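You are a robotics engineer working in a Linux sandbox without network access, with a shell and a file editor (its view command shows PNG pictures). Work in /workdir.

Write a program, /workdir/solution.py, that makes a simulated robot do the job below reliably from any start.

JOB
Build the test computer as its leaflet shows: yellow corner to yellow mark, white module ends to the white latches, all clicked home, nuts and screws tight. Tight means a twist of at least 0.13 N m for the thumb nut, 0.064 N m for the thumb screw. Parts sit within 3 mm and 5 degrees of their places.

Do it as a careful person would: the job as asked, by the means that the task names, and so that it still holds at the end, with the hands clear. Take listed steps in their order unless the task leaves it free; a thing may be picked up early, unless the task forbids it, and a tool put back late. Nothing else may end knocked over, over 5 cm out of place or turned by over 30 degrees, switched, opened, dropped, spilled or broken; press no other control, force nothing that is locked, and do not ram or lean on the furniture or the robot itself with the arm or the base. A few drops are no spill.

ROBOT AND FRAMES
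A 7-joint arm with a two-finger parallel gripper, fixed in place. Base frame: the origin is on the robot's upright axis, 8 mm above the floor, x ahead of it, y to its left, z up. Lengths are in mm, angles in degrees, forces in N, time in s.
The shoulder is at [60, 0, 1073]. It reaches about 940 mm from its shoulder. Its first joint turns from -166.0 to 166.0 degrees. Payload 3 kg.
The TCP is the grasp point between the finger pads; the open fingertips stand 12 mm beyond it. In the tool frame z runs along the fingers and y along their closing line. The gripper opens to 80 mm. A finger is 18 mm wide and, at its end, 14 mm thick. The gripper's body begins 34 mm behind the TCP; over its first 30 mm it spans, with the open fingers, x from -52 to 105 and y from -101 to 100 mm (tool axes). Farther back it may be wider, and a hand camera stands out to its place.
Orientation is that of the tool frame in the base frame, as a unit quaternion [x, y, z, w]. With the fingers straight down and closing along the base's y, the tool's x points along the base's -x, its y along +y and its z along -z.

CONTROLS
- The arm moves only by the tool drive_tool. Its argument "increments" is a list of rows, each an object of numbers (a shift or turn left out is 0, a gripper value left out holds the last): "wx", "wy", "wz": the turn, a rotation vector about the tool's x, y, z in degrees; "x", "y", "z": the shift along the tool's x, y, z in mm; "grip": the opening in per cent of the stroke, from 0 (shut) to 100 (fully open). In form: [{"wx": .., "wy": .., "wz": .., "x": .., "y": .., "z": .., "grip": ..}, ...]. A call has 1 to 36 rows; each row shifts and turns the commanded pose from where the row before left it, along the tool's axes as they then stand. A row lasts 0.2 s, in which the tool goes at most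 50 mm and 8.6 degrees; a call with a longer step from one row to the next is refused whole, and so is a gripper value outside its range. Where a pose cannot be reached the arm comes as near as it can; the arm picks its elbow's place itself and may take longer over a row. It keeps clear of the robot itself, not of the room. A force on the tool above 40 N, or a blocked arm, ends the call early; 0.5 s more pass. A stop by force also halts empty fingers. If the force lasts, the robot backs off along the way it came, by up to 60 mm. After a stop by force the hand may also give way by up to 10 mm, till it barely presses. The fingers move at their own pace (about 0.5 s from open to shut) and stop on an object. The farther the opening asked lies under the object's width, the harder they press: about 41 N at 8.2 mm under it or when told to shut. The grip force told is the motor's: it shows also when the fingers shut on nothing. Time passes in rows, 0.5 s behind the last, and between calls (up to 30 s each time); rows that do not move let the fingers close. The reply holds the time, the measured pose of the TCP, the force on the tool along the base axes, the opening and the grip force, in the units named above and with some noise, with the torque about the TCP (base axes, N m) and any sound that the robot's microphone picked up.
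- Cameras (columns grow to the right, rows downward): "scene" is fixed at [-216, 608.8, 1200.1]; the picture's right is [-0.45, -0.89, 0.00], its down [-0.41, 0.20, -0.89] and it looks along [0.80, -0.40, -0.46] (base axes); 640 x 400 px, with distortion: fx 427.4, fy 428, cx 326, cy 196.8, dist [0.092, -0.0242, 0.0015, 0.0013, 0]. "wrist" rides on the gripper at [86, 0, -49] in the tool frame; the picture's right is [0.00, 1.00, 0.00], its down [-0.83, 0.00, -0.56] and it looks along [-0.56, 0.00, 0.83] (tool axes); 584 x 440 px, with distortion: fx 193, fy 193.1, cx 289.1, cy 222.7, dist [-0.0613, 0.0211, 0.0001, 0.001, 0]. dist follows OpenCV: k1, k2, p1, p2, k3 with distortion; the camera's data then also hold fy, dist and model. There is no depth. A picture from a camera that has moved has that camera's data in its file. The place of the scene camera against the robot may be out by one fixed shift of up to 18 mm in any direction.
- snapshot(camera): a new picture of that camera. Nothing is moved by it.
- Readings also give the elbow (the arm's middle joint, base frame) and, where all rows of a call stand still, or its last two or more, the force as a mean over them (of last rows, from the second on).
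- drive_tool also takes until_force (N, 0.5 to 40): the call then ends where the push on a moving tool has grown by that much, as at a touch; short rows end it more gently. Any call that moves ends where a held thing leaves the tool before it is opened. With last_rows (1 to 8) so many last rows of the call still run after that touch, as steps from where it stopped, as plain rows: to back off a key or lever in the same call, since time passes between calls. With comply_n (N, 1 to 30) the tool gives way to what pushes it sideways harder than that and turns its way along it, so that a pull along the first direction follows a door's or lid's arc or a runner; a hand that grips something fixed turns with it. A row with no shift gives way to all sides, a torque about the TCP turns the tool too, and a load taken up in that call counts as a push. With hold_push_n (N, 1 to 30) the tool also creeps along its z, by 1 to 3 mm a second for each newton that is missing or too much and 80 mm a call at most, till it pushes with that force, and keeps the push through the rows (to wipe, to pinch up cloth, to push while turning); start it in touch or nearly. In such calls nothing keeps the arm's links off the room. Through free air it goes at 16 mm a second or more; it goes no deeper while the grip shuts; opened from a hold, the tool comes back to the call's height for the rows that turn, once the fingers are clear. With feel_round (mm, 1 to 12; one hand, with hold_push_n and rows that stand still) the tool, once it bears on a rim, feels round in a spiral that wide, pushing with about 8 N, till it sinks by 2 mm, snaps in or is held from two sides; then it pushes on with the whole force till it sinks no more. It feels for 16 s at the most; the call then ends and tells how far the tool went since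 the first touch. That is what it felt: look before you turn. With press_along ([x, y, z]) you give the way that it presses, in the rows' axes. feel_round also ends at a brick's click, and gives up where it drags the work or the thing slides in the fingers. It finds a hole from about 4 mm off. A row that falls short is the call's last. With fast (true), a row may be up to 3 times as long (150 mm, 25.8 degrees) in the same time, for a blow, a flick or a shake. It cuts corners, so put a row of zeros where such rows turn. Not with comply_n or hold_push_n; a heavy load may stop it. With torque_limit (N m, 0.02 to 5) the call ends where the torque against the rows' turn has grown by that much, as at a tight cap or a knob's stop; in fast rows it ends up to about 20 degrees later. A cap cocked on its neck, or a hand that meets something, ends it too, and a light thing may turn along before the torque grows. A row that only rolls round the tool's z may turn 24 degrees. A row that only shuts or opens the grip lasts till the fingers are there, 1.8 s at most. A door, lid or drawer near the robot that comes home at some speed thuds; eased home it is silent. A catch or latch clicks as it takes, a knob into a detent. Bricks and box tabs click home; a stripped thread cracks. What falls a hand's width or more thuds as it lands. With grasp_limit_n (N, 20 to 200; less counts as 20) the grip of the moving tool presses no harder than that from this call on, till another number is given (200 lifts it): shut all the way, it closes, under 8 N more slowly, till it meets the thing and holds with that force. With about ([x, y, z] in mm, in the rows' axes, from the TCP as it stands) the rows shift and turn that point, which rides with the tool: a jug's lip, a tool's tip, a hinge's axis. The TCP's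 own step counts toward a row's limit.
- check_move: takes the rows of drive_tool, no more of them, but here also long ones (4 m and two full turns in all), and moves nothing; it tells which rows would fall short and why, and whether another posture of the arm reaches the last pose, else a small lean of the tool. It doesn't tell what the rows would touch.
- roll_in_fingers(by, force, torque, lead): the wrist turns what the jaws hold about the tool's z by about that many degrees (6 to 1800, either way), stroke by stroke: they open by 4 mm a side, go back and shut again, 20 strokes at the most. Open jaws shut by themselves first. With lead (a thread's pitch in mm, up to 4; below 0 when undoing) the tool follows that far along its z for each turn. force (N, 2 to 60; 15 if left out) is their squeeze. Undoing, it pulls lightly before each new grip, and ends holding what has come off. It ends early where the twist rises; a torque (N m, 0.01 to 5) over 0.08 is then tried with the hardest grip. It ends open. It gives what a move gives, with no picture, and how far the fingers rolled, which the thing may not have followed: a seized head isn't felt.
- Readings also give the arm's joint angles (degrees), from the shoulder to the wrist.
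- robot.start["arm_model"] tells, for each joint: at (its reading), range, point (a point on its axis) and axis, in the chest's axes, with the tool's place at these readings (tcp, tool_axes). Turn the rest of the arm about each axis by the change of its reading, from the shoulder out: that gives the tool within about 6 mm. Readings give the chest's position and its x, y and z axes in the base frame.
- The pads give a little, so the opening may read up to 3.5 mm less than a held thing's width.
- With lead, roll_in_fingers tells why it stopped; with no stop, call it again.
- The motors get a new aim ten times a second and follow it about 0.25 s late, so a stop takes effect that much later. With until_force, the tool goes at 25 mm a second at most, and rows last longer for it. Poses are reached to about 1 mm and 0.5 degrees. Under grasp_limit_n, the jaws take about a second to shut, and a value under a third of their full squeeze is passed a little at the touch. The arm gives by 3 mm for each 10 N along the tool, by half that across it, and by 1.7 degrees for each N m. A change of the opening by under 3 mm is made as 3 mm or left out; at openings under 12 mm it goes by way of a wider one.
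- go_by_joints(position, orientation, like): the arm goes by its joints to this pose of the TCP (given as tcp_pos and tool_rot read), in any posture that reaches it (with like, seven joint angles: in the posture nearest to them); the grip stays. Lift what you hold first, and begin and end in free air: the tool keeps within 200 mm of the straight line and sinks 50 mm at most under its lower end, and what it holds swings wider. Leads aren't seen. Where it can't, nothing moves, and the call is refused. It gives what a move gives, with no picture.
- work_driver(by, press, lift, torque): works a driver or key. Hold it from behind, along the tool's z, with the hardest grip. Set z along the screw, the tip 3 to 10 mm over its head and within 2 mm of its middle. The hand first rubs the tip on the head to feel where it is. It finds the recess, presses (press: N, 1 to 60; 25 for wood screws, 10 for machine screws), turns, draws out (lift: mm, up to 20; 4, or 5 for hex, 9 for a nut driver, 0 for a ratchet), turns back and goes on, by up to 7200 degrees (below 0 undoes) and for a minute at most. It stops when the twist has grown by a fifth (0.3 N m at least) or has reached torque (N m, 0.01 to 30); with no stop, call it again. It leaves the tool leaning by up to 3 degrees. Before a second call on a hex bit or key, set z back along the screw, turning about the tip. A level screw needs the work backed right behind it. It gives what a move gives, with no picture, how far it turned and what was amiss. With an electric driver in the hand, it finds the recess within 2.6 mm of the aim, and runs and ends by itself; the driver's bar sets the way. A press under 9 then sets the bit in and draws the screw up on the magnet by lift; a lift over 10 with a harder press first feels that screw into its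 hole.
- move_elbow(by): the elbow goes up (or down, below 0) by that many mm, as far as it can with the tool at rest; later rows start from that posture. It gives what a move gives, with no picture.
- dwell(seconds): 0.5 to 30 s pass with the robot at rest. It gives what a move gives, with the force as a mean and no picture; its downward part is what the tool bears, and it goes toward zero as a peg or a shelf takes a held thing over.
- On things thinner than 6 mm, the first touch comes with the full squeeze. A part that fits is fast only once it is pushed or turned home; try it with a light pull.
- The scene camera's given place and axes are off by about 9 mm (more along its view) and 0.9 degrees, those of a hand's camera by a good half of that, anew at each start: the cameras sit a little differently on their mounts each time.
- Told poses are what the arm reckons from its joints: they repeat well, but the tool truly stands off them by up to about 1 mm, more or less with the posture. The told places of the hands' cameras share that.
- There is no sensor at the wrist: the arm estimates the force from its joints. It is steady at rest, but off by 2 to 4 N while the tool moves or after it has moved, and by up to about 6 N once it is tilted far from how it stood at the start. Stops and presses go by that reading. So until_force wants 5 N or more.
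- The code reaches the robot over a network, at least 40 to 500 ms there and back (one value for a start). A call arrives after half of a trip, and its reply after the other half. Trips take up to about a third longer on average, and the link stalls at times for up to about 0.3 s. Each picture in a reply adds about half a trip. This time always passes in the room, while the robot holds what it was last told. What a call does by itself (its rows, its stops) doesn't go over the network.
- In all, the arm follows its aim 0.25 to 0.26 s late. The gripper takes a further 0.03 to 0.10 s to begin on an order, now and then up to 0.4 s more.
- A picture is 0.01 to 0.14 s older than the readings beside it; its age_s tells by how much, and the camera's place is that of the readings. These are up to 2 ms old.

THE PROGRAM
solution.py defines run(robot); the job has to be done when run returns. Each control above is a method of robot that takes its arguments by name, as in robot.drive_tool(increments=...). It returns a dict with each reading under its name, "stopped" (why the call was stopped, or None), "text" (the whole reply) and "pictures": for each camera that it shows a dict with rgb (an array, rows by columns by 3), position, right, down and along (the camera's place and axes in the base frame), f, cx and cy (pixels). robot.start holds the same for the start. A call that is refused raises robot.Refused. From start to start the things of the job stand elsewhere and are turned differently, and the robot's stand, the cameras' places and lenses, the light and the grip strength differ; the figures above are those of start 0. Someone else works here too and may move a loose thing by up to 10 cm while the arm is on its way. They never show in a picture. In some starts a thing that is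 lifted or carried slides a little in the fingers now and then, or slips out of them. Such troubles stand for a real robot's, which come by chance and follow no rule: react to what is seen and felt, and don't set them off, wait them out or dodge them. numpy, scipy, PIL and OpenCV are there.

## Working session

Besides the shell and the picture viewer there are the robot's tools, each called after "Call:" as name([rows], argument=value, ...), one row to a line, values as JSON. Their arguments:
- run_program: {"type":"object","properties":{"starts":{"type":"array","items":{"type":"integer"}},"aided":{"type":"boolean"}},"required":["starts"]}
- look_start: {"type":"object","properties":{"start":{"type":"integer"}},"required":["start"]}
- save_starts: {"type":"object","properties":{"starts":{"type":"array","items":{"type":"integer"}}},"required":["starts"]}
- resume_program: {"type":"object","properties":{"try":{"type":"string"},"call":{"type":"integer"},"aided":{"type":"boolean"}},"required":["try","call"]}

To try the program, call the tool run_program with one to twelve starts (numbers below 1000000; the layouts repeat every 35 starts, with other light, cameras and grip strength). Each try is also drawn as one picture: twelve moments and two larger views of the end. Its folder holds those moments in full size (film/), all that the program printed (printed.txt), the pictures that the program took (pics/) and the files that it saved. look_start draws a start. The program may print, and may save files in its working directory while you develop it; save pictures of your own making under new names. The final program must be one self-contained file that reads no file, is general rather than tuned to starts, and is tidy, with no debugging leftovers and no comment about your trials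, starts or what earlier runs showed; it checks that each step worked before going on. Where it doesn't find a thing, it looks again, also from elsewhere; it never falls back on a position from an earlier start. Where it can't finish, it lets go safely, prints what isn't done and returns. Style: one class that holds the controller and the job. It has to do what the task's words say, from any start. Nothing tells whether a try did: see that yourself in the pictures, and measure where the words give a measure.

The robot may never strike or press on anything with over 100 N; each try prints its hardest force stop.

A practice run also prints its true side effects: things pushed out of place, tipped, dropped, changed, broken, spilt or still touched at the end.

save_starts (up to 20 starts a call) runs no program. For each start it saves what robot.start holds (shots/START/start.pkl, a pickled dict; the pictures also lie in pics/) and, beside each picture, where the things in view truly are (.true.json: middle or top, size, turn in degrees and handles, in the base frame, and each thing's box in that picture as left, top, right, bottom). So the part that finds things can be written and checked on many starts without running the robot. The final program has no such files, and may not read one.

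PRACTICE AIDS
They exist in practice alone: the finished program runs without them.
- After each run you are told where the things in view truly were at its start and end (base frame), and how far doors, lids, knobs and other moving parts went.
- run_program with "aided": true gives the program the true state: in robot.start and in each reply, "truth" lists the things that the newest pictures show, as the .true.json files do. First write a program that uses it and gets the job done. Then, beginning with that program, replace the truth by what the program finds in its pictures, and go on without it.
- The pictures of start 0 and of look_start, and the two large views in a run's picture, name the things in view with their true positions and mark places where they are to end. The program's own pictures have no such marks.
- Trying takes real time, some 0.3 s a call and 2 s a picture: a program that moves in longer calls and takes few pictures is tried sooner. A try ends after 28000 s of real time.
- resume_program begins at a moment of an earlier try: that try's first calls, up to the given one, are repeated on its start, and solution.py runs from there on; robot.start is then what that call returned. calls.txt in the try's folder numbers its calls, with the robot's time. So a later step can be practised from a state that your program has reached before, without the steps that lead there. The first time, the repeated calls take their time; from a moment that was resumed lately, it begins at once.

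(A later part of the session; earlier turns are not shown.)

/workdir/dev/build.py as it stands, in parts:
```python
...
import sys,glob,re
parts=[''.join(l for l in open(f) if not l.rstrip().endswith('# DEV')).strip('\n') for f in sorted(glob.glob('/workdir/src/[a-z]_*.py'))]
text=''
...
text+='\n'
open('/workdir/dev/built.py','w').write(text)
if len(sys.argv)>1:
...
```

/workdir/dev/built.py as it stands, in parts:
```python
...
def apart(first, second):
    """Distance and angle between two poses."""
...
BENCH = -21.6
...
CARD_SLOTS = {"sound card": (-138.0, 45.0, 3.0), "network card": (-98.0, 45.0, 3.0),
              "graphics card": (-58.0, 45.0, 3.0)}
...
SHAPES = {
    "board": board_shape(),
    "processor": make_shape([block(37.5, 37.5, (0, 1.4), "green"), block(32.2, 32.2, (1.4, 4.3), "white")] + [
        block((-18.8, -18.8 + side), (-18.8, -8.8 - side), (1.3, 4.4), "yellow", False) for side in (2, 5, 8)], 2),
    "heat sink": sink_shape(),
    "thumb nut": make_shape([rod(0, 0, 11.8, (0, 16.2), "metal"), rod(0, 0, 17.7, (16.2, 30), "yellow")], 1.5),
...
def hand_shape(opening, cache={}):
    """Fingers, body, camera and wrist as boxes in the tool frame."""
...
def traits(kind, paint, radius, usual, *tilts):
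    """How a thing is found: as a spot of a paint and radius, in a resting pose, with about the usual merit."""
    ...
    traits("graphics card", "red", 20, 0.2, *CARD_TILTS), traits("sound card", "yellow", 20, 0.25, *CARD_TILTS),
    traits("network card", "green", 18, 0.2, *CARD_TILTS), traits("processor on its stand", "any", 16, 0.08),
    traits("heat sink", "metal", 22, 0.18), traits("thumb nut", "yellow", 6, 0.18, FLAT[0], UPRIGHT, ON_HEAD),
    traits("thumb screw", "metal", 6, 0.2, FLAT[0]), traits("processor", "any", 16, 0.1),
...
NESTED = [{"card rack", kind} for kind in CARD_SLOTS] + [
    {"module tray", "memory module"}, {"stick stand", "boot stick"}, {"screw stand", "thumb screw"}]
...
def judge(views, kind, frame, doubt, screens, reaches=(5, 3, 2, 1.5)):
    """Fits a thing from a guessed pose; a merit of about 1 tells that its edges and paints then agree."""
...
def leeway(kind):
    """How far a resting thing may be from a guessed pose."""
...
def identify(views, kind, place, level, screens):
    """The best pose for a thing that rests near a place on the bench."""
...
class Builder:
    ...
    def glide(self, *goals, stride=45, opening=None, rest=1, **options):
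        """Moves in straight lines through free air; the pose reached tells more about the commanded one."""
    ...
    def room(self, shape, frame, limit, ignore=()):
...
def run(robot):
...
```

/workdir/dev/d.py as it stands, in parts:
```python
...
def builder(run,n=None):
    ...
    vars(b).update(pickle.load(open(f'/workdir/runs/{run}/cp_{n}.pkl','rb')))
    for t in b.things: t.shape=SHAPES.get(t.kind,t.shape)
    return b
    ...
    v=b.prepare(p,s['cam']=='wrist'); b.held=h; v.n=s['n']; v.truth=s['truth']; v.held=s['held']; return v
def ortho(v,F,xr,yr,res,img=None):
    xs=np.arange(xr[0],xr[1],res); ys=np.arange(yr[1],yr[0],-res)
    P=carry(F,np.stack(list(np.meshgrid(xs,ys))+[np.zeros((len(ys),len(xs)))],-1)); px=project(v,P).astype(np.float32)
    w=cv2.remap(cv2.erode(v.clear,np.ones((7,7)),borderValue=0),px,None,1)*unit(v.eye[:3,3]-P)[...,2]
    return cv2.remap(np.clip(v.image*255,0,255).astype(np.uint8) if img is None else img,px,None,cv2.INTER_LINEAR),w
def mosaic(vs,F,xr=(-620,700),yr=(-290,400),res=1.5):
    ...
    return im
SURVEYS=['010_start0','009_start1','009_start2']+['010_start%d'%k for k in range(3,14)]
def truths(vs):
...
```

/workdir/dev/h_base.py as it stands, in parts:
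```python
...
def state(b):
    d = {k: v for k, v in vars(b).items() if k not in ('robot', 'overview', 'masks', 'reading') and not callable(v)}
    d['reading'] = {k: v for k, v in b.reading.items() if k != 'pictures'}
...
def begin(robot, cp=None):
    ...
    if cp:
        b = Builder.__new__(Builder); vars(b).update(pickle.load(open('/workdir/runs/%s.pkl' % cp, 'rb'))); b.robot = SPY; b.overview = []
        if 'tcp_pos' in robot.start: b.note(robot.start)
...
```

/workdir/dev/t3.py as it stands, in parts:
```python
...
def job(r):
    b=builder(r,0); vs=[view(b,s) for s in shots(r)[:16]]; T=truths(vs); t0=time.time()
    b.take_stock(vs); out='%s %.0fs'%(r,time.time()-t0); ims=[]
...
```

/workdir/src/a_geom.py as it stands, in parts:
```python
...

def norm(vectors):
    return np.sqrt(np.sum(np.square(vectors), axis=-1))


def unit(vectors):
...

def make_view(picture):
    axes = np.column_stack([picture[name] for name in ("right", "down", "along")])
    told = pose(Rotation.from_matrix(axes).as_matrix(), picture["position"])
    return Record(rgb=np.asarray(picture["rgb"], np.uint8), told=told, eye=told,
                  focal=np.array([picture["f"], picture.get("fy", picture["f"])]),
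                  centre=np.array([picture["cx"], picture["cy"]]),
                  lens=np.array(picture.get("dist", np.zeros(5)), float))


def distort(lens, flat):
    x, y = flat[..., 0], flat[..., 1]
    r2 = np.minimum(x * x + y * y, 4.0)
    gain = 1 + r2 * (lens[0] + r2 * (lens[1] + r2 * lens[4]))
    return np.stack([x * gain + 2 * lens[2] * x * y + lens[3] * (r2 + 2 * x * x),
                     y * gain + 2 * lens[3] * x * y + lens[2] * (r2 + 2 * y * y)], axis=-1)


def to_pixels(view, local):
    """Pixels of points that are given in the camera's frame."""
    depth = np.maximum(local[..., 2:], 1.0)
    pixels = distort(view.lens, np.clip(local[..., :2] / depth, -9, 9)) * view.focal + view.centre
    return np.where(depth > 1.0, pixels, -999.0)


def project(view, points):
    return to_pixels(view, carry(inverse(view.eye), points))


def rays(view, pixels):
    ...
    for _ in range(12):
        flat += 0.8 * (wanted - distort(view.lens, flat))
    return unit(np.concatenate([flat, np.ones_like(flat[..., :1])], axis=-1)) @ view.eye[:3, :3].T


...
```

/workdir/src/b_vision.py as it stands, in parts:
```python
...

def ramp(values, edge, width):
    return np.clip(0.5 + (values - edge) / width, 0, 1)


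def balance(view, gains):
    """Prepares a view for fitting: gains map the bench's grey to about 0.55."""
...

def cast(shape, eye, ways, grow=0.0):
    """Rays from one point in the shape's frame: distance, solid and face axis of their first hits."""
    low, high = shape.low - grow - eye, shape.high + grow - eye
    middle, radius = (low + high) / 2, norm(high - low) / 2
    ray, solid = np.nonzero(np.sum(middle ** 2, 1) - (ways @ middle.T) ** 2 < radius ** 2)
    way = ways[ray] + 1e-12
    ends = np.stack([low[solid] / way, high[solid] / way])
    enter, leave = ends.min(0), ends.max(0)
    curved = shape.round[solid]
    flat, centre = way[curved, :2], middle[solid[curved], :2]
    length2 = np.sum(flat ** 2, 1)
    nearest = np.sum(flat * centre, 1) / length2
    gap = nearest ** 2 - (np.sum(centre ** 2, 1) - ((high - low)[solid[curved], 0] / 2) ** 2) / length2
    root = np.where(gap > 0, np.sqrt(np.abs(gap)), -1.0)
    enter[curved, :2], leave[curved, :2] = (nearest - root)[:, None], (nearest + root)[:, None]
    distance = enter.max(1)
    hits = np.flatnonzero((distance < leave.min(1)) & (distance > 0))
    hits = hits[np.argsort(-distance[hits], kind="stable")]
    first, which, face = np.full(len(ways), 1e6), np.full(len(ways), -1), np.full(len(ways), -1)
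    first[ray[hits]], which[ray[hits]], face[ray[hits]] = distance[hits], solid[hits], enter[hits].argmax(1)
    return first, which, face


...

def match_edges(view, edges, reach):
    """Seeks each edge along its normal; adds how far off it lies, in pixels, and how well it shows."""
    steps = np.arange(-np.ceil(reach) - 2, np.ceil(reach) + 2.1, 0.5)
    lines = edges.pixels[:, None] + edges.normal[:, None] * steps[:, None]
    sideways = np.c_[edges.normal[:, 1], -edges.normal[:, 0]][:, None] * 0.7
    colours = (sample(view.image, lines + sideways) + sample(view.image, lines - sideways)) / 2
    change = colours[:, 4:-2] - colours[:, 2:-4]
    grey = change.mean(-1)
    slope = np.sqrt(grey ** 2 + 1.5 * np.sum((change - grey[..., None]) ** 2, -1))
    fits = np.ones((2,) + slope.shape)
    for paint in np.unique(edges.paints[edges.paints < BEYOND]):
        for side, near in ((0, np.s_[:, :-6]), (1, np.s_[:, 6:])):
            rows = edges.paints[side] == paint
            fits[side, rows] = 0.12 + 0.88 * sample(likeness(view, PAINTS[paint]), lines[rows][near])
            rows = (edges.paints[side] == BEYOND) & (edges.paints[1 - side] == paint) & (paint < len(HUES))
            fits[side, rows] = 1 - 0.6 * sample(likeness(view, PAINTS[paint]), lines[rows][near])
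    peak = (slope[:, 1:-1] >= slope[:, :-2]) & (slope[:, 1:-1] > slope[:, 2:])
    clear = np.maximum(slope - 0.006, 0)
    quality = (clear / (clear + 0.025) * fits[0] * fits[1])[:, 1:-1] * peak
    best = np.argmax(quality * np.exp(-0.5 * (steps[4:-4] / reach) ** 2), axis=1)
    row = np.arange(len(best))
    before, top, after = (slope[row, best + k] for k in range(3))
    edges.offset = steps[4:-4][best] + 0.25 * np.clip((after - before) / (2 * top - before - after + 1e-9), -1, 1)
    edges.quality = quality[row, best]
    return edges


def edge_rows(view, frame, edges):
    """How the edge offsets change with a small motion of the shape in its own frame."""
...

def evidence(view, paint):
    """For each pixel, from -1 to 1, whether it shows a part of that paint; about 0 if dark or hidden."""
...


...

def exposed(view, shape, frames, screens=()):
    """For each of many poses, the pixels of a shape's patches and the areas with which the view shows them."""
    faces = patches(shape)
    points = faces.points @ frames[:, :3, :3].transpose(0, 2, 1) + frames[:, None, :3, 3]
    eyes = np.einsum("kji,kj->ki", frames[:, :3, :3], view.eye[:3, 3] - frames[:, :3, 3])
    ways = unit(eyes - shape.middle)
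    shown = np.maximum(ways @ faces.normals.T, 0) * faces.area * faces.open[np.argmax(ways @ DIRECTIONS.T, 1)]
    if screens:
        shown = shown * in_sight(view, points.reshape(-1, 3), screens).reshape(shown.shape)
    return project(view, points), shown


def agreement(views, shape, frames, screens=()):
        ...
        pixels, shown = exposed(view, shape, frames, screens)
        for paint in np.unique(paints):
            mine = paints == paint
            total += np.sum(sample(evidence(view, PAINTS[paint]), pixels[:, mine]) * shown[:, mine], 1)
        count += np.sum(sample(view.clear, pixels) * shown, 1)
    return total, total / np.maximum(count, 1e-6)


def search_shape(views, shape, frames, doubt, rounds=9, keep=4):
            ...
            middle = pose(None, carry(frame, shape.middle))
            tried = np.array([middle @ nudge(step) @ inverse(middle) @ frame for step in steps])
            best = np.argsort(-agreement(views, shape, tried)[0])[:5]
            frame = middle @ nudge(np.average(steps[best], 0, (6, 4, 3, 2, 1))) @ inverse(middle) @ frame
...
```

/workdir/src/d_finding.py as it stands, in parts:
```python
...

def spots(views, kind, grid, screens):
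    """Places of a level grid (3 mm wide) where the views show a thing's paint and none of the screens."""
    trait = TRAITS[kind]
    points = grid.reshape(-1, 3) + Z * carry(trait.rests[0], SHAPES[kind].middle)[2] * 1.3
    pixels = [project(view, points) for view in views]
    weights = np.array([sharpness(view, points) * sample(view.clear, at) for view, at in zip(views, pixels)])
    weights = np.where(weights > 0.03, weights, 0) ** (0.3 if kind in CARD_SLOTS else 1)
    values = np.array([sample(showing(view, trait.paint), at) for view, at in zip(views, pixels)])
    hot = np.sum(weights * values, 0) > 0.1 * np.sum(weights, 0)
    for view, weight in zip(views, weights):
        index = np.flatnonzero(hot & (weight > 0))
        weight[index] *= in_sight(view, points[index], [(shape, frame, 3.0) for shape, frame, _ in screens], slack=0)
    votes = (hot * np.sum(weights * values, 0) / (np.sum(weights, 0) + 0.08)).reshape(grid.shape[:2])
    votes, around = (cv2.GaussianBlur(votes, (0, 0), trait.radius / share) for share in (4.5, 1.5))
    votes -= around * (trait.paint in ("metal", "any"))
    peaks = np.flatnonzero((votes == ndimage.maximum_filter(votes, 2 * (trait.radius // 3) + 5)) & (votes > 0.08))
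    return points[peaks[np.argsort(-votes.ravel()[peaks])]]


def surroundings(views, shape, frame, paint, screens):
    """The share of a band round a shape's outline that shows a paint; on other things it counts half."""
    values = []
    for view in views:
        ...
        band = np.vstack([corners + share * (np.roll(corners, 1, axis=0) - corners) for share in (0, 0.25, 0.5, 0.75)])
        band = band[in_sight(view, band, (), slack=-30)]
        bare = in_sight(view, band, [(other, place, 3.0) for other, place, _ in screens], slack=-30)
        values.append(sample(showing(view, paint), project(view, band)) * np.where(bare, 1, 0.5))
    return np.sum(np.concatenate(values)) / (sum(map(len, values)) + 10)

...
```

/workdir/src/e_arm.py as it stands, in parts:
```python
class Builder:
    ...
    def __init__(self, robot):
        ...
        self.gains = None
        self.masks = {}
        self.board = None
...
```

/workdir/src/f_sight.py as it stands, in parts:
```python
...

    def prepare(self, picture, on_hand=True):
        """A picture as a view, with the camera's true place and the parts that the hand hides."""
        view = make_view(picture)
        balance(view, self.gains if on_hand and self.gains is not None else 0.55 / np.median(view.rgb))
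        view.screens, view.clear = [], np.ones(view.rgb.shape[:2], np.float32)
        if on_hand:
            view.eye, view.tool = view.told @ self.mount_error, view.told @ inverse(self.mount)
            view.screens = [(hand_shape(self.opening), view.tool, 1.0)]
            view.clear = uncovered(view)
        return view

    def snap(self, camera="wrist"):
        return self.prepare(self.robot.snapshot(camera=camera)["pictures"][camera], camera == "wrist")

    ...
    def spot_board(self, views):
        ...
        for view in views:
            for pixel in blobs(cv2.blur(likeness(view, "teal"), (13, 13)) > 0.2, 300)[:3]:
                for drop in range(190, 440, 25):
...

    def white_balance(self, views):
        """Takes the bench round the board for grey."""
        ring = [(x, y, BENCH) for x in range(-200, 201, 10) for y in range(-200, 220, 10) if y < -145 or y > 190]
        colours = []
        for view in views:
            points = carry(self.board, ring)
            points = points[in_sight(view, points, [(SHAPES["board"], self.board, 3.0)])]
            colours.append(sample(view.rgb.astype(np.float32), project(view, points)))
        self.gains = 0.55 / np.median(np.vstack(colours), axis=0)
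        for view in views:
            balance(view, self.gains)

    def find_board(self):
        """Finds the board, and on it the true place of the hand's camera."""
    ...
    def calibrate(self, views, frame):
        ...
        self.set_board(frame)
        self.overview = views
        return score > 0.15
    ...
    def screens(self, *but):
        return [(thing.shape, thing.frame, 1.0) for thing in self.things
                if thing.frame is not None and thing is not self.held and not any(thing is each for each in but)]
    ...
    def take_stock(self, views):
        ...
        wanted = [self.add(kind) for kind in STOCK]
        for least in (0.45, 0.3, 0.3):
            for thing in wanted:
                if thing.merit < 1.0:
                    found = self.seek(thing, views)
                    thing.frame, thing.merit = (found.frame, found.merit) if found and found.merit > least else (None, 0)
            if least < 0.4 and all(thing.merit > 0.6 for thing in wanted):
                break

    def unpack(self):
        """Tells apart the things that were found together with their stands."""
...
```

```bash
cd /workdir; ls -t runs | head -8; for d in $(ls -td runs/011* 2>/dev/null); do echo $d; ls $d; tail -3 $d/log.txt | cut -c1-300; done; free -m; df -h /workdir | tail -1
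```

```text
011_start22
011_start9
011_start11
011_start15
011_start8
011_start2
010_start5
010_start7
runs/011_start22
cp_24.pkl
cp_60.pkl
log.txt
pics
printed.txt
shots.pkl
solution.py
60 [43] snapshot {'camera': 'wrist'} -> {}
# 60 t=57 stock 3705.303802013397 [('label feeder', np.float64(1.06)), ('modules in their tray', np.float64(1.08)), ('stick in its stand', np.float64(0.76)), ('cooler fan', np.float64(1.24)), ('screw stand', np.float64(1.15)), ('graphics card', np.float64(0.82)), ('card rack', np.float64(1.08)), ('s
# 60 t=57 CHECKPOINT survey
runs/011_start9
cp_24.pkl
cp_60.pkl
log.txt
pics
printed.txt
shots.pkl
solution.py
60 [48] snapshot {'camera': 'wrist'} -> {}
# 60 t=68 stock 3666.6860172748566 [('label feeder', np.float64(1.05)), ('modules in their tray', np.float64(1.11)), ('stick in its stand', np.float64(0.86)), ('cooler fan', np.float64(1.16)), ('screw stand', np.float64(1.08)), ('graphics card', np.float64(1.28)), ('card rack', np.float64(2.06)), ('
# 60 t=68 CHECKPOINT survey
runs/011_start11
cp_24.pkl
cp_60.pkl
log.txt
pics
printed.txt
shots.pkl
solution.py
60 [42] snapshot {'camera': 'wrist'} -> {}
# 60 t=54 stock 3670.7705636024475 [('label feeder', np.float64(1.14)), ('modules in their tray', np.float64(1.43)), ('stick in its stand', np.float64(1.33)), ('cooler fan', np.float64(1.22)), ('screw stand', np.float64(1.25)), ('graphics card', np.float64(1.1)), ('card rack', np.float64(1.33)), ('s
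# 60 t=54 CHECKPOINT survey
runs/011_start15
cp_24.pkl
cp_60.pkl
log.txt
pics
printed.txt
shots.pkl
solution.py
60 [44] snapshot {'camera': 'wrist'} -> {}
# 60 t=59 stock 3626.0840611457825 [('label feeder', np.float64(1.06)), ('modules in their tray', np.float64(0.94)), ('stick in its stand', np.float64(1.0)), ('cooler fan', np.float64(1.18)), ('screw stand', np.float64(1.22)), ('graphics card', np.float64(0.84)), ('card rack', np.float64(1.43)), ('s
# 60 t=59 CHECKPOINT survey
runs/011_start8
cp_24.pkl
cp_60.pkl
log.txt
pics
printed.txt
shots.pkl
solution.py
60 [44] snapshot {'camera': 'wrist'} -> {}
# 60 t=55 stock 3600.7841360569 [('label feeder', np.float64(0.88)), ('modules in their tray', np.float64(1.75)), ('stick in its stand', np.float64(1.26)), ('cooler fan', np.float64(1.4)), ('screw stand', np.float64(1.27)), ('graphics card', np.float64(1.06)), ('card rack', np.float64(1.18)), ('soun
# 60 t=55 CHECKPOINT survey
runs/011_start2
cp_24.pkl
log.txt
pics
printed.txt
shots.pkl
solution.py
58 [42] check_move {'increments': '5 rows grip None'} -> {'every row is in reach': ''}
59 [43] drive_tool {'increments': '7 rows grip 100.0'} -> {'t': 58.7, 'tcp_pos': [592.5, 17.0, 901.4], 'force': [-0.9, 0.5, -1.4], 'mean force': [-1.15, -0.09, -1.34], 'ft_torque': [-0.06, -0.02, 0.05], 'opening': 80.0, 'grip_force': 0.0, 'joint angles': [41.6, 27.7, -42.6, 113.3, 17.8, 67.3, 0.0]}
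60 [44] snapshot {'camera': 'wrist'} -> {}
               total        used        free      shared  buff/cache   available
Mem:            3984         356        3664          13         174        3628
Swap:              0           0           0
/dev/vda        252G  2.1G   80G   3% /
```

```bash
cd /workdir && export OMP_NUM_THREADS=1 OPENBLAS_NUM_THREADS=1; cat > dev/t5.py <<'E'
from d import *
import resource,cProfile,pstats
r=sys.argv[1]
print('rss0',resource.getrusage(0).ru_maxrss//1024)
b=builder(r,0); vs=[view(b,s) for s in shots(r)[1:21]]
print('rss1',resource.getrusage(0).ru_maxrss//1024)
t0=time.time(); cProfile.run('b.take_stock(vs)','/tmp/p'); print(time.time()-t0,'rss',resource.getrusage(0).ru_maxrss//1024)
print([(t.kind[:9],round(float(t.merit),2)) for t in b.things[3:]])
pstats.Stats('/tmp/p').sort_stats('cumtime').print_stats(26)
E
python3 dev/t5.py 011_start8 | cut -c1-330 | grep -v '^$'; python3 -c "import cv2,numpy,scipy; print(cv2.__version__,numpy.__version__,scipy.__version__)"
```

```text
rss0 82
rss1 256
112.66874265670776 rss 681
[('label fee', 0.88), ('modules i', 1.75), ('stick in ', 1.27), ('cooler fa', 1.4), ('screw sta', 1.27), ('graphics ', 1.06), ('card rack', 1.18), ('sound car', 1.1), ('network c', 0.5), ('processor', 2.03), ('heat sink', 0.61), ('thumb nut', 1.5), ('thumb nut', 1.23), ('thumb scr', 1.22), ('thumb scr', 1.0), ('thumb scr', 0.84)
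Mon Jan  4 01:04:37 2027    /tmp/p
         52848109 function calls (52848107 primitive calls) in 112.666 seconds
   Ordered by: cumulative time
   List reduced from 299 to 26 due to restriction <26>
   ncalls  tottime  percall  cumtime  percall filename:lineno(function)
        1    0.000    0.000  112.666  112.666 {built-in method builtins.exec}
        1    0.000    0.000  112.666  112.666 <string>:1(<module>)
        1    0.001    0.001  112.666  112.666 /workdir/dev/built.py:1298(take_stock)
       31    0.032    0.001  112.004    3.613 /workdir/dev/built.py:1265(seek)
      137    0.200    0.001   98.824    0.721 /workdir/dev/built.py:891(identify)
      782    0.021    0.000   59.495    0.076 /workdir/dev/built.py:859(judge)
      257    1.726    0.007   40.511    0.158 /workdir/dev/built.py:556(search_shape)
      800    0.150    0.000   39.597    0.049 /workdir/dev/built.py:378(fit_shape)
    10582    3.911    0.000   37.129    0.004 /workdir/dev/built.py:543(agreement)
    50128    4.519    0.000   36.502    0.001 /workdir/dev/built.py:531(exposed)
    38825    7.045    0.000   35.224    0.001 /workdir/dev/built.py:258(in_sight)
    12229    1.189    0.000   26.422    0.002 /workdir/dev/built.py:296(visible_edges)
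   135425   11.123    0.000   25.549    0.000 /workdir/dev/built.py:235(cast)
   128509    0.163    0.000   23.212    0.000 /workdir/dev/built.py:119(project)
   177425   11.335    0.000   20.374    0.000 /workdir/dev/built.py:112(to_pixels)
  2406748   12.079    0.000   12.079    0.000 {method 'reduce' of 'numpy.ufunc' objects}
      782    0.086    0.000   11.848    0.015 /workdir/dev/built.py:850(telling_views)
       31    0.438    0.014   10.049    0.324 /workdir/dev/built.py:815(spots)
   247293    1.158    0.000    9.426    0.000 /workdir/dev/built.py:136(sample)
   177425    6.800    0.000    8.013    0.000 /workdir/dev/built.py:104(distort)
    12229    3.264    0.000    7.676    0.001 /workdir/dev/built.py:317(match_edges)
   960680    5.876    0.000    6.054    0.000 /workdir/dev/built.py:41(carry)
   247293    5.235    0.000    5.235    0.000 {remap}
   416938    1.048    0.000    4.172    0.000 /workdir/dev/built.py:74(norm)
4.12.0 2.3.5 1.16.1
```

```bash
cd /workdir && export OMP_NUM_THREADS=1 OPENBLAS_NUM_THREADS=1 && cp -r src /tmp/src_old && cat > dev/ed.py <<'E'
import re
def sub(f,a,b,n=1):
    p='/workdir/'+(f if '/' in f else 'src/'+f); s=open(p).read()
    assert s.count(a)>=1,(f,a[:60]); assert n==0 or s.count(a)==n,(f,a[:60],s.count(a))
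    open(p,'w').write(s.replace(a,b))
def redef(f,name,text):
    """replace a def (module level or method) by text ('' removes it)"""
    p='/workdir/'+(f if '/' in f else 'src/'+f); L=open(p).read().split('\n')
    k=[i for i,l in enumerate(L) if re.match(r'(    )?def %s\('%name,l)]; assert len(k)==1,(f,name,k); i=k[0]
    ind=len(L[i])-len(L[i].lstrip()); j=i+1
    while j<len(L) and (not L[j].strip() or len(L[j])-len(L[j].lstrip())>ind): j+=1
    e=j
    while not L[e-1].strip(): e-=1
    L[i:(e if text else j)]=text.strip('\n').split('\n') if text else []
    open(p,'w').write('\n'.join(L).rstrip('\n')+'\n')
E
python3 - <<'E'
import sys; sys.path[:0]=['/workdir/dev']
from ed import *
redef('a_geom.py','norm','''
def norm(vectors):
    return np.sqrt(np.einsum("...k,...k", vectors, vectors))
''')
redef('a_geom.py','make_view','''
def make_view(picture):
    """A picture with its camera's data; its image holds the colours and their local contrast."""
    axes = np.column_stack([picture[name] for name in ("right", "down", "along")])
    told = pose(Rotation.from_matrix(axes).as_matrix(), picture["position"])
    smooth = cv2.GaussianBlur(np.asarray(picture["rgb"], np.float32), (0, 0), 0.6)
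    grey = np.log(smooth.mean(2) + 12)
    detail = np.abs(cv2.GaussianBlur(grey, (0, 0), 0.6) - cv2.GaussianBlur(grey, (0, 0), 2.0))
    image = (np.dstack([smooth, 100 * cv2.GaussianBlur(detail, (0, 0), 1.2)]) * 200).astype(np.uint16)
    return Record(image=image, size=np.array(image.shape[1::-1]), told=told, eye=told, cover=None,
                  gains=np.float32(0.55 / 200 / np.median(smooth)),
                  focal=np.array([picture["f"], picture.get("fy", picture["f"])]),
                  centre=np.array([picture["cx"], picture["cy"]]),
                  lens=[float(value) for value in picture.get("dist", np.zeros(5))])
''')
redef('a_geom.py','distort','''
def distort(lens, x, y):
    r2 = np.minimum(x * x + y * y, 4.0)
    gain = 1 + r2 * (lens[0] + r2 * (lens[1] + r2 * lens[4])) + 2 * lens[2] * y + 2 * lens[3] * x
    return x * gain + lens[3] * r2, y * gain + lens[2] * r2
''')
redef('a_geom.py','to_pixels','''
def to_pixels(view, local):
    """Pixels of points that are given in the camera's frame."""
    x, y, depth = local[..., 0], local[..., 1], local[..., 2]
    scale = 1 / np.maximum(depth, 0.1 * (np.abs(x) + np.abs(y)) + 1e-3)
    pixels = np.empty(local.shape[:-1] + (2,), local.dtype)
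    for axis, flat in enumerate(distort(view.lens, x * scale, y * scale)):
        pixels[..., axis] = flat * float(view.focal[axis]) + float(view.centre[axis])
    return pixels
''')
sub('a_geom.py','(wanted - distort(view.lens, flat))','(wanted - np.stack(distort(view.lens, flat[..., 0], flat[..., 1]), axis=-1))')
redef('a_geom.py','sample','''
def sample(image, pixels, manner=cv2.INTER_LINEAR):
    """Looks an image up at an array of pixels; zero outside the image."""
    flat = np.asarray(pixels, np.float32).reshape(1, -1, 2)
    values = [cv2.remap(image, flat[:, k:k + 30000], None, manner)[0] for k in range(0, flat.shape[1], 30000)]
    return np.concatenate(values or [image[0, :0]]).reshape(np.shape(pixels)[:-1] + image.shape[2:])


def all_pixels(view, stride):
    return np.stack(np.meshgrid(*(np.arange(0, size, stride) for size in view.size)), axis=-1)


def free_range(view, pixels):
    """How far the camera sees past the hand at these pixels; zero outside the picture."""
    cover = np.full(view.size[::-1] // 2, 1e6, np.float32) if view.cover is None else view.cover
    return sample(cover, pixels / 2, cv2.INTER_NEAREST)
''')
V='b_vision.py'
redef(V,'ramp','''
def ramp(values, edge, width):
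    """From 0 to 1 as the values pass an edge; from 1 to 0 if the width is negative."""
    return np.minimum(np.maximum(values * (1 / width) + (0.5 - edge / width), 0), 1)
''')
redef(V,'balance','''
def colours(view, pixels):
    """Hue, saturation, lightness and local contrast at these pixels; the bench's lightness is about 0.55."""
    return tones(sample(view.image, pixels), view.gains)


def tones(values, gains):
    out = np.empty((4,) + values.shape[:-1], np.float32)
    if values.size:
        balanced = (values[..., :3] * gains + 0.02).astype(np.float32).reshape(1, -1, 3)
        out[:3] = cv2.cvtColor(balanced, cv2.COLOR_RGB2HSV)[0].T.reshape(out[:3].shape)
        out[3] = values[..., 3] / 20000
    return out
''')
redef(V,'likeness','''
def likeness(colour, paint):
    """From 0 to 1, how much colours look like a paint."""
    hue, strength, light, _ = colour
    if paint in HUES:
        low, high, weakest, strongest = HUES[paint]
        off = np.abs(hue - (low + high) / 2 % 360)
        return (ramp(np.minimum(off, 360 - off), (high - low) / 2, -8) * ramp(strength, weakest, 0.14)
                * ramp(strength, strongest, -0.14) * ramp(light * strength, 0.03, 0.03))
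    if paint == "white":
        return ramp(strength, 0.3, -0.2) * ramp(light, 0.33, 0.25)
    if paint == "black":
        return ramp(light, 0.42, -0.2) * ramp(light * strength, 0.1, -0.08)
    if paint == "metal":
        return 0.4 + 0.6 * ramp(strength, 0.3, -0.25)
    return np.full_like(hue, 0.8)


def showing(colour, paint):
    """Like likeness, but the smooth grey of the bench does not pass for metal or for any paint."""
    like = likeness(colour, paint)
    if paint in ("metal", "any"):
        like *= np.maximum(ramp(colour[3], 0.035, 0.04), np.maximum(ramp(colour[2], 0.8, 0.15), ramp(colour[1], 0.22, 0.1)))
    return like


def evidence(colour, paint):
    """From -1 to 1, whether colours are those of a part with that paint; about 0 where it is dark."""
    like = showing(colour, paint)
    if paint in HUES:
        like = np.maximum(like, 0.42 * ramp(colour[2], 0.24, -0.12))
    return (2 * like - 1) * (paint != "any")
''')
s=open('/workdir/src/'+V).read(); i=s.index('def evidence(view'); j=s.index('def exposed('); open('/workdir/src/'+V,'w').write(s[:i]+s[j:])
redef(V,'cast','''
def cast(shape, eye, ways, grow=0.0):
    """Rays from one point in the shape's frame: distance, solid and face axis of their first hits."""
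    middle, half = (shape.low + shape.high) / 2 - eye, (shape.high - shape.low) / 2 + grow
    solid, ray = np.nonzero((middle @ ways.T) ** 2 > (norm(middle) ** 2 - norm(half) ** 2)[:, None])
    way, middle, half = ways.T[:, ray] + 1e-9, middle.T[:, solid], half.T[:, solid]
    centre, span = middle / way, half / np.abs(way)
    curved = np.flatnonzero(shape.round[solid])
    if len(curved):
        (dx, dy), (x, y) = way[:2, curved], middle[:2, curved]
        flat = dx * dx + dy * dy
        inside = half[0, curved] ** 2 * flat - (x * dy - y * dx) ** 2
        centre[:2, curved] = (x * dx + y * dy) / flat
        span[:2, curved] = np.copysign(np.sqrt(np.abs(inside)), inside) / flat
    enter, leave = centre - span, centre + span
    distance = np.maximum(np.maximum(enter[0], enter[1]), enter[2])
    hits = np.flatnonzero((distance < np.minimum(np.minimum(leave[0], leave[1]), leave[2])) & (distance > 0))
    hits = hits[np.argsort(-distance[hits], kind="stable")]
    first, which, face = np.full(len(ways), 1e6), np.full(len(ways), -1), np.full(len(ways), -1)
    first[ray[hits]], which[ray[hits]], face[ray[hits]] = distance[hits], solid[hits], enter[:, hits].argmax(0)
    return first, which, face
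''')
redef(V,'in_sight','''
def screen(shape, frame):
    """A shape at a pose, as something that may hide other things."""
    return Record(shape=shape, back=inverse(frame), ball=(*carry(frame, shape.middle), norm(shape.size) / 2))


def in_sight(view, points, screens, grow=1.0, slack=3.0):
    """Which points lie in the picture with neither the hand nor one of the screens before them."""
    pixels, eye = project(view, points), view.eye[:3, 3]
    lengths = norm(points - eye)
    inside = (pixels > 4) & (pixels < view.size - 5)
    seen = inside[:, 0] & inside[:, 1] & (free_range(view, pixels) > lengths - 3)
    if screens and seen.any():
        ways = (points - eye) / lengths[:, None]
        balls = np.array([each.ball for each in screens])
        middles = balls[:, :3] - eye
        near = (middles @ ways.T) ** 2 > (norm(middles) ** 2 - (balls[:, 3] + grow) ** 2)[:, None]
        for k in np.flatnonzero(near.any(1)):
            index = np.flatnonzero(seen & near[k])
            shape, back = screens[k].shape, screens[k].back
            ends = carry(back, np.vstack([eye, points[index] - slack * ways[index]])).T - shape.middle[:, None]
            if np.all(np.maximum(ends.min(1), -ends.max(1)) < shape.size / 2 + grow):
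                first = cast(shape, carry(back, eye), ways[index] @ back[:3, :3].T, grow)[0]
                seen[index] = first > lengths[index] - slack
    return seen
''')
redef(V,'uncovered','''
def cover_of(view, shape, frame):
    """For every second pixel, how far away a shape lies there."""
    ways = rays(view, all_pixels(view, 2)) @ frame[:3, :3]
    eye = carry(inverse(frame), view.eye[:3, 3])
    ranges = [cast(shape, eye, part, 0.5)[0] for part in np.array_split(ways.reshape(-1, 3), 10)]
    return np.concatenate(ranges).reshape(ways.shape[:2]).astype(np.float32)
''')
redef(V,'match_edges','''
def match_edges(view, edges, reach):
    """Seeks each edge along its normal; adds how far off it lies, in pixels, and how well it shows."""
    steps = np.arange(-np.ceil(reach) - 2, np.ceil(reach) + 2.1, 0.5)
    lines = edges.pixels[:, None] + edges.normal[:, None] * steps[:, None]
    sideways = (edges.normal[:, ::-1] * (0.7, -0.7))[:, None]
    values = sum(sample(view.image, lines + side * sideways) * np.float32(0.5) for side in (-1, 1))
    colour = tones(values, view.gains)
    change = (values[:, 4:-2, :3] - values[:, 2:-4, :3]) * view.gains
    slope = np.sqrt(np.abs(1.5 * norm(change) ** 2 - 3.5 * (change @ np.full(3, 1 / 3)) ** 2))
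    fits = np.ones((2,) + slope.shape)
    for paint in np.unique(edges.paints[edges.paints < BEYOND]):
        for side, near in ((0, np.s_[:-6]), (1, np.s_[6:])):
            rows = edges.paints[side] == paint
            fits[side, rows] = 0.12 + 0.88 * likeness(colour[:, rows, near], PAINTS[paint])
            if paint < len(HUES):
                rows = (edges.paints[side] == BEYOND) & (edges.paints[1 - side] == paint)
                fits[side, rows] = 1 - 0.6 * likeness(colour[:, rows, near], PAINTS[paint])
    peak = (slope[:, 1:-1] >= slope[:, :-2]) & (slope[:, 1:-1] > slope[:, 2:])
    clear = np.maximum(slope - 0.006, 0)
    quality = (clear / (clear + 0.025) * fits[0] * fits[1])[:, 1:-1] * peak
    best = np.argmax(quality * np.exp(-0.5 * (steps[4:-4] / reach) ** 2), axis=1)
    row = np.arange(len(best))
    before, top, after = (slope[row, best + k] for k in range(3))
    edges.offset = steps[4:-4][best] + 0.25 * np.clip((after - before) / (2 * top - before - after + 1e-9), -1, 1)
    edges.quality = quality[row, best]
    return edges
''')
redef(V,'exposed','''
def exposed(view, shape, frames, screens=()):
    """For each of many poses, the pixels of a shape's patches and the areas with which the view shows them."""
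    faces, seen = patches(shape), inverse(view.eye) @ frames
    ways = -unit(np.einsum("kji,kj->ki", seen[:, :3, :3], seen[:, :3, 3]) + shape.middle)
    shown = np.maximum(ways @ faces.normals.T, 0) * faces.area * faces.open[np.argmax(ways @ DIRECTIONS.T, 1)]
    local = np.float32(seen[:, :3, :3] @ faces.points.T + seen[:, :3, 3:]).transpose(0, 2, 1)
    pixels = to_pixels(view, local)
    if screens:
        return pixels, shown * in_sight(view, carry(view.eye, local.reshape(-1, 3)), screens).reshape(shown.shape)
    return pixels, shown * (free_range(view, pixels) > 1.1 * local[..., 2])
''')
sub(V,'''        for paint in np.unique(paints):
            mine = paints == paint
            total += np.sum(sample(evidence(view, PAINTS[paint]), pixels[:, mine]) * shown[:, mine], 1)
        count += np.sum(sample(view.clear, pixels) * shown, 1)
''','''        for paint in np.unique(paints):
            rows, columns = np.nonzero((paints == paint) & (shown > 0))
            votes = evidence(colours(view, pixels[rows, columns]), PAINTS[paint]) * shown[rows, columns]
            total += np.bincount(rows, votes, len(frames))
        count += shown.sum(1)
''')
sub(V,'''            tried = np.array([middle @ nudge(step) @ inverse(middle) @ frame for step in steps])
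''','''            tried = middle @ np.array([nudge(step) for step in steps]) @ inverse(middle) @ frame
''')
F='d_finding.py'
redef(F,'spots','''
def spots(views, kind, grid, screens):
    """Places of a level grid (3 mm wide) where the views show a thing's paint and none of the screens."""
    trait = TRAITS[kind]
    points = grid.reshape(-1, 3) + Z * carry(trait.rests[0], SHAPES[kind].middle)[2] * 1.3
    weights, values = np.zeros((2, len(views), len(points)), np.float32)
    for view, weight, value in zip(views, weights, values):
        sharp = sharpness(view, points)
        index = np.flatnonzero(sharp > 0.03)
        pixels = project(view, points[index])
        weight[index] = sharp[index] ** (0.3 if kind in CARD_SLOTS else 1) * (free_range(view, pixels) > 500)
        value[index] = showing(colours(view, pixels), trait.paint)
    hot = np.sum(weights * values, 0) > 0.1 * np.sum(weights, 0)
    for view, weight in zip(views, weights):
        index = np.flatnonzero(hot & (weight > 0))
        weight[index] *= in_sight(view, points[index], screens, 3.0, 0.5)
    votes = (hot * np.sum(weights * values, 0) / (np.sum(weights, 0) + 0.08)).reshape(grid.shape[:2])
    votes, around = (cv2.GaussianBlur(votes, (0, 0), trait.radius / share) for share in (4.5, 1.5))
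    votes -= around * (trait.paint in ("metal", "any"))
    peaks = np.flatnonzero((votes == ndimage.maximum_filter(votes, 2 * (trait.radius // 3) + 5)) & (votes > 0.08))
    return points[peaks[np.argsort(-votes.ravel()[peaks])]]
''')
sub(F,'''        band = band[in_sight(view, band, (), slack=-30)]
        bare = in_sight(view, band, [(other, place, 3.0) for other, place, _ in screens], slack=-30)
        values.append(sample(showing(view, paint), project(view, band)) * np.where(bare, 1, 0.5))
''','''        band = band[free_range(view, project(view, band)) > 500]
        bare = in_sight(view, band, screens, 3.0, -90.0)
        values.append(showing(colours(view, project(view, band)), paint) * np.where(bare, 1, 0.5))
''')
S='f_sight.py'
redef(S,'prepare','''
    def prepare(self, picture, on_hand=True):
        """A picture as a view, with the camera's true place and the parts that the hand hides."""
        view = make_view(picture)
        if on_hand:
            view.eye, view.tool = view.told @ self.mount_error, view.told @ inverse(self.mount)
            view.gains = view.gains if self.gains is None else self.gains
            key = round(self.opening), *np.round(self.mount_error[:3, 3], 1)
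            if key not in self.covers:
                self.covers[key] = cover_of(view, hand_shape(self.opening), view.tool)
            view.cover = self.covers[key]
        return view
''')
sub('e_arm.py','self.masks = {}','self.covers = {}')
sub(S,'likeness(view, "teal")','likeness(colours(view, all_pixels(view, 1)), "teal")')
redef(S,'white_balance','''
    def white_balance(self, views):
        """Takes the bench round the board for grey."""
        ring = [(x, y, BENCH) for x in range(-200, 201, 10) for y in range(-200, 220, 10) if y < -145 or y > 190]
        greys = []
        for view in views:
            points = carry(self.board, ring)
            points = points[in_sight(view, points, [screen(SHAPES["board"], self.board)], 3.0)]
            greys.append(sample(view.image, project(view, points))[:, :3])
        self.gains = np.float32(0.55 / np.median(np.vstack(greys), axis=0))
        for view in views:
            view.gains = self.gains
''')
sub(S,'[(thing.shape, thing.frame, 1.0) for thing in self.things','[screen(thing.shape, thing.frame) for thing in self.things')
sub('dev/h_base.py',"'overview', 'masks', 'reading')","'overview', 'covers', 'reading', 'views')")
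sub('dev/h_base.py',"b.overview = []","b.overview = []; b.covers = {}; b.views = []")
sub('dev/d.py',"    for t in b.things: t.shape","    b.covers={}; b.views=[]\n    for t in b.things: t.shape")
sub('dev/d.py',"np.clip(v.image*255,0,255).astype(np.uint8)","rgb(v)",0)
sub('dev/d.py',"def ortho(","def rgb(v): return np.clip(v.image[...,:3]*v.gains*255,0,255).astype(np.uint8)\ndef ortho(")
sub('dev/d.py',"cv2.erode(v.clear,","cv2.erode(np.float32(free_range(v,all_pixels(v,1))>500),")
E
python3 dev/build.py; python3 dev/t5.py 011_start8 | cut -c1-330 | grep -v '^$'
```

```text
1371 lines
rss0 82
rss1 148
69.1293032169342 rss 165
[('label fee', 0.0), ('modules i', 2.57), ('stick in ', 2.04), ('cooler fa', 0.0), ('screw sta', 1.75), ('graphics ', 1.66), ('card rack', 2.03), ('sound car', 1.7), ('network c', 0.88), ('processor', 0.0), ('heat sink', 0.0), ('thumb nut', 2.18), ('thumb nut', 2.29), ('thumb scr', 1.03), ('thumb scr', 0.83), ('thumb scr', 0.97)
Mon Jan  4 01:06:28 2027    /tmp/p
         31398532 function calls (31398530 primitive calls) in 69.127 seconds
   Ordered by: cumulative time
   List reduced from 303 to 26 due to restriction <26>
   ncalls  tottime  percall  cumtime  percall filename:lineno(function)
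        1    0.000    0.000   69.127   69.127 {built-in method builtins.exec}
        1    0.000    0.000   69.127   69.127 <string>:1(<module>)
        1    0.001    0.001   69.127   69.127 /workdir/dev/built.py:1318(take_stock)
       31    0.016    0.001   68.611    2.213 /workdir/dev/built.py:1285(seek)
      156    0.117    0.001   61.724    0.396 /workdir/dev/built.py:910(identify)
      820    0.018    0.000   39.670    0.048 /workdir/dev/built.py:878(judge)
      838    0.141    0.000   29.597    0.035 /workdir/dev/built.py:419(fit_shape)
      228    0.415    0.002   22.420    0.098 /workdir/dev/built.py:572(search_shape)
     9681    3.277    0.000   20.743    0.002 /workdir/dev/built.py:558(agreement)
    12381    1.209    0.000   16.525    0.001 /workdir/dev/built.py:336(visible_edges)
    37797    3.730    0.000   16.023    0.000 /workdir/dev/built.py:295(in_sight)
    45055    3.047    0.000   13.355    0.000 /workdir/dev/built.py:546(exposed)
    90234    6.577    0.000   10.615    0.000 /workdir/dev/built.py:268(cast)
    12381    3.140    0.000    8.306    0.001 /workdir/dev/built.py:357(match_edges)
   174716    3.198    0.000    6.219    0.000 /workdir/dev/built.py:116(to_pixels)
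      820    0.077    0.000    5.593    0.007 /workdir/dev/built.py:869(telling_views)
       31    0.429    0.014    5.510    0.178 /workdir/dev/built.py:831(spots)
    82228    0.083    0.000    4.834    0.000 /workdir/dev/built.py:175(colours)
   173176    0.818    0.000    4.555    0.000 /workdir/dev/built.py:143(sample)
    80137    0.102    0.000    3.595    0.000 /workdir/dev/built.py:126(project)
   378350    0.380    0.000    3.521    0.000 /workdir/dev/built.py:45(nudge)
   170931    3.398    0.000    3.398    0.000 {remap}
   160188    1.072    0.000    3.361    0.000 /workdir/dev/built.py:189(likeness)
    94609    2.603    0.000    3.075    0.000 /workdir/dev/built.py:180(tones)
```

```bash
cd /workdir && export OMP_NUM_THREADS=1 OPENBLAS_NUM_THREADS=1 && python3 - <<'E'
import sys; sys.path[:0]=['/workdir/dev']
from ed import *
sub('dev/d.py',"    b.covers={};","    if b.gains.max()>5e-4: b.gains=np.float32(b.gains/200)\n    b.covers={};")
sub('dev/t3.py',"shots(r)[:16]","shots(r)[:21]")
sub('dev/d.py',"for k in range(3,14)]","for k in range(3,14)]+['011_start%d'%k for k in (8,11,15,22,2,9)]")
E
python3 dev/t3.py 14 15 16 17 18 19
```

```text
011_start8 48s lea:0.0 labfee:0.9 modin:1.7 stiin:1.3 coofan:1.4 scrsta:1.3 gracar:1.1 carrac:1.2 soucar:1.1 netcar:0.5 proon:2.0 heasin:0.6 thunut:1.6 thunut:1.2 thuscr:1.4 thuscr:1.1 thuscr:1.0
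011_start11 62s lea:0.0 labfee:1.2 modin:1.4 stiin:1.3 coofan:1.3 scrsta:1.3 gracar:1.1 carrac:1.5 soucar:1.3 netcar:0.7 proon:1.5 heasin:0.6 thunut:1.1 thunut:1.0 thuscr:0.9 thuscr:0.8 thuscr:0.8
011_start15 51s lea:0.0 labfee:1.1 modin:0.9 stiin:1.0 coofan:1.2 scrsta:1.3 gracar:0.8 carrac:1.5 soucar:1.0 netcar:0.5 proon:1.6 heasin:0.5 thunut:1.2 thunut:1.8 thuscr:1.4 thuscr:1.2 thuscr:0.8
011_start2 15s lea:0.0(E13) labfee:1.0 modin:1.6 stiin:1.4 coofan:1.6 scrsta:1.4 gracar:1.2 carrac:1.9 soucar:2.0 netcar:2.3 proon:1.9 heasin:1.8 thunut:1.7 thunut:2.0 thuscr:1.2 thuscr:1.1 thuscr:1.0
011_start22 93s lea:0.0 labfee:1.1 modin:1.1 stiin:0.8 coofan:1.3 scrsta:1.2 gracar:0.8 carrac:1.1 soucar:0.7 netcar:0.5 proon:1.3 heasin:0.4 thunut:1.3 thunut:1.1 thuscr:0.7 thuscr:0.6 thuscr:0.6(E737)
011_start9 67s lea:0.0 labfee:1.1 modin:1.1 stiin:0.8 coofan:1.2 scrsta:1.1 gracar:1.3 carrac:2.1 soucar:1.4 netcar:1.3 proon:1.0 heasin:0.5 thunut:0.9 thunut:0.8 thuscr:0.7 thuscr:0.7 thuscr:0.7(E750)
```

View /workdir/v/a.png

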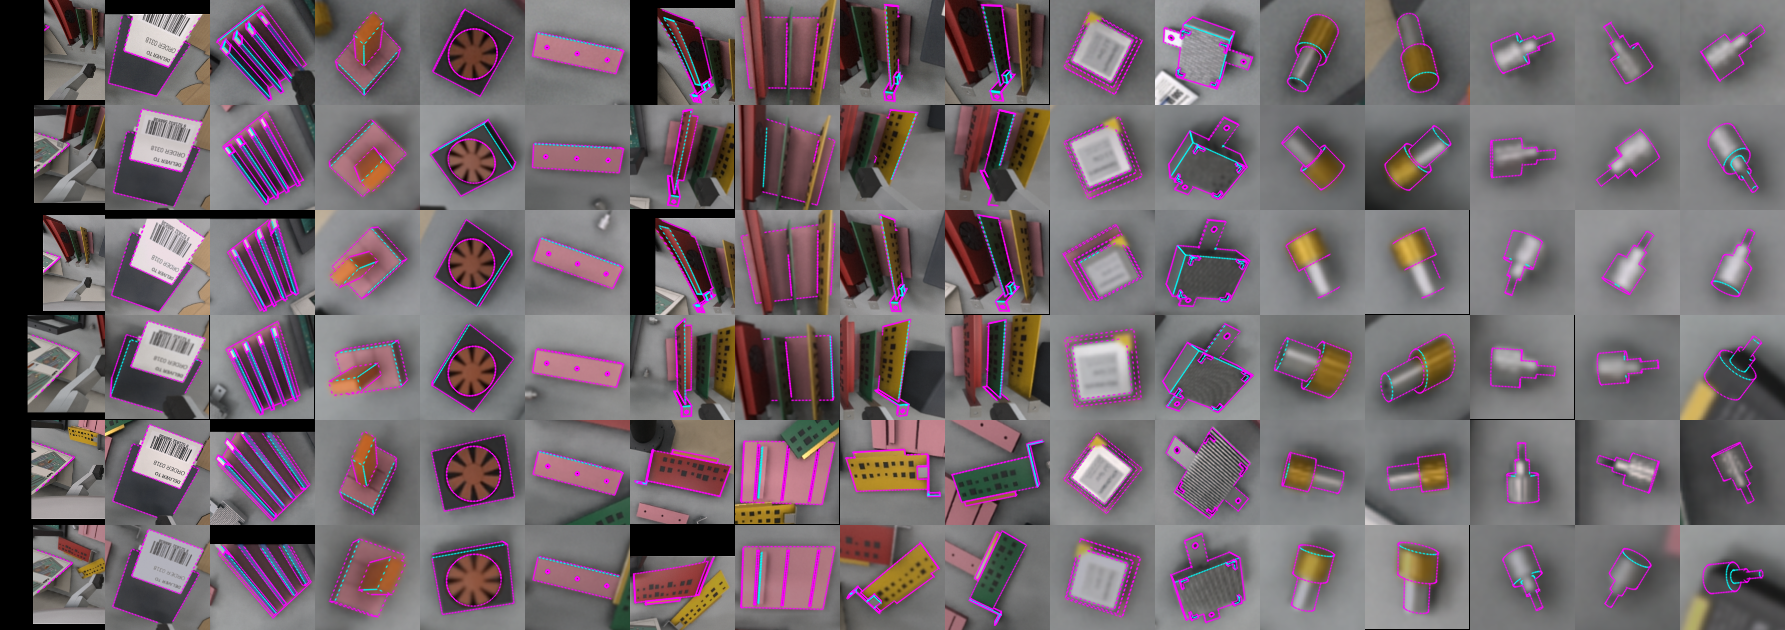

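```bash
cd /workdir && export OMP_NUM_THREADS=1 OPENBLAS_NUM_THREADS=1 && python3 - <<'E'
import sys; sys.path[:0]=['/workdir/dev']
from ed import *
S='f_sight.py'; F='d_finding.py'
sub(F,'traits("heat sink", "metal", 22, 0.18)','traits("heat sink", "metal", 22, 0.11)')
sub(F,'traits("network card", "green", 18, 0.2,','traits("network card", "green", 18, 0.15,')
sub('e_arm.py','self.covers = {}','self.covers = {}\n        self.views = []')
sub(S,'self.overview = views','self.views = views')
redef(S,'seek','''
    def sightings(self, thing, views, near=None, within=170):
        """Poses that the views suggest for a thing, anywhere on the bench or near a place; the likeliest first."""
        kind, screens = thing.kind, self.screens(thing)
        mates = [other for other in self.things if other is thing or {kind, other.kind} in NESTED]

        def guesses():
            for frame in self.hunches(thing):
                yield judge(views, kind, frame, leeway(kind) / 2, screens, (8, 5, 3, 2, 1.5))
            xs, ys = np.arange(-550, 525, 3.0), np.arange(-205, 320, 3.0)
            if near is not None:
                x, y, _ = carry(inverse(self.board), near)
                xs, ys = xs[np.abs(xs - x) < within], ys[np.abs(ys - y) < within]
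            if len(xs) and len(ys):
                grid = carry(self.board, np.stack(np.meshgrid(xs, ys, BENCH), axis=-1)[:, :, 0])
                for place in spots(views, kind, grid, screens):
                    yield identify(views, kind, place, self.bench, screens)

        for found in guesses():
            found.merit *= self.room(thing.shape, found.frame, 1.0, mates) > -3
            yield found

    def seek(self, thing, views, near=None, tries=4, within=170):
        """The best of the first few sightings."""
        best = Record(frame=None, merit=0.0)
        for count, found in enumerate(itertools.islice(self.sightings(thing, views, near, within), tries)):
            best = max(best, found, key=lambda each: each.merit)
            if best.merit > max(1.0 - 0.1 * count, 0.75):
                break
        return best
''')
s=open('/workdir/src/'+S).read(); i=s.index('        for least in (0.45, 0.3, 0.3):'); j=s.index('    def unpack(')
s=s[:i]+'''        for thing in wanted:
            found = self.seek(thing, views, tries=6)
            if found.merit > 0.4:
                thing.frame, thing.merit = found.frame, found.merit

'''+s[j:]
open('/workdir/src/'+S,'w').write(s)
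redef(S,'examine','''
    def leads(self, thing):
        """Poses at which to look for a thing: where it was, round about there, then all over the bench."""
        last = thing.frame
        if last is not None:
            yield last
            place = carry(last, thing.shape.middle)
            found = self.seek(thing, self.close_views(place, 300), place, tries=8)
            if found.merit > 0.3:
                yield found.frame
        for fresh in (False, True):
            self.views = self.survey() if fresh else self.views
            found = sorted(itertools.islice(self.sightings(thing, self.views), 14), key=lambda each: -each.merit)
            yield from (each.frame for each in found[:4] if each.merit > 0.15)

    def examine(self, thing):
        """Takes close pictures of a thing and fits its pose; returns the pictures."""
        for frame in self.leads(thing):
            for _ in range(3):
                thing.frame, place = frame, carry(frame, thing.shape.middle)
                views = self.close_views(place, thing.shape.size.max())
                found = self.seek(thing, views, place, within=120)
                say("close", thing.kind, round(found.merit, 2), found.frame is not None and fmt(inverse(self.board) @ found.frame))  # DEVX
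                if found.merit < 0.6:
                    break
                frame = found.frame
                if norm(carry(frame, thing.shape.middle) - place) < 25:
                    thing.frame, thing.merit = frame, found.merit
                    return views
            thing.frame = None
        raise RuntimeError(f"the {thing.kind} was not found")
''')
sub('dev/build.py',"open('/workdir/dev/built.py','w').write(text)","clean=''.join(l for l in text.splitlines(True) if not l.rstrip().endswith('# DEVX'))\nopen('/workdir/dev/built.py','w').write(clean)\nif sys.argv[1:]==['final']: text=clean")
E
cat > dev/h_stock.py <<'E'
def run(robot):
    b = begin(robot)
    b.find_board(); checkpoint(b, 'board')
    b.views += b.survey(); t0=time.time(); b.take_stock(b.views); say('stock', time.time()-t0, time.process_time(), [(t.kind, round(float(t.merit),2)) for t in b.things[3:]])
    checkpoint(b, 'survey')
    for t in b.things[4:]:
        try:
            old = t.frame; n0 = SPY.n; b.examine(t); say('EX', t.kind, n0, round(t.merit,2), None if old is None else np.round(apart(old, t.frame),1), err(t))
        except RuntimeError as e: say('EX', t.kind, 'FAILED', e)
    b.unpack(); b.glide(b.aim)
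    checkpoint(b, 'stock')
E
cat >> dev/h_base.py <<'E'
TN = {'stick in its stand': 'boot stick', 'processor on its stand': 'processor', 'memory module': 'long memory module'}
def err(t, frame=None):
    c = carry(t.frame if frame is None else frame, t.shape.middle)
    T = [x for x in SPY.truth or [] if x['name'] == TN.get(t.kind, t.kind)]
    if not T: return ''
    x = min(T, key=lambda x: norm(c - x['centre']))
    return 'ERR %s yaw %s tilt %s z %s' % (np.round(c - x['centre'], 1), x['yaw'], x['tilt'], x['foot_top_z'])
E
python3 dev/build.py h_base h_stock
```

```text
1460 lines
```

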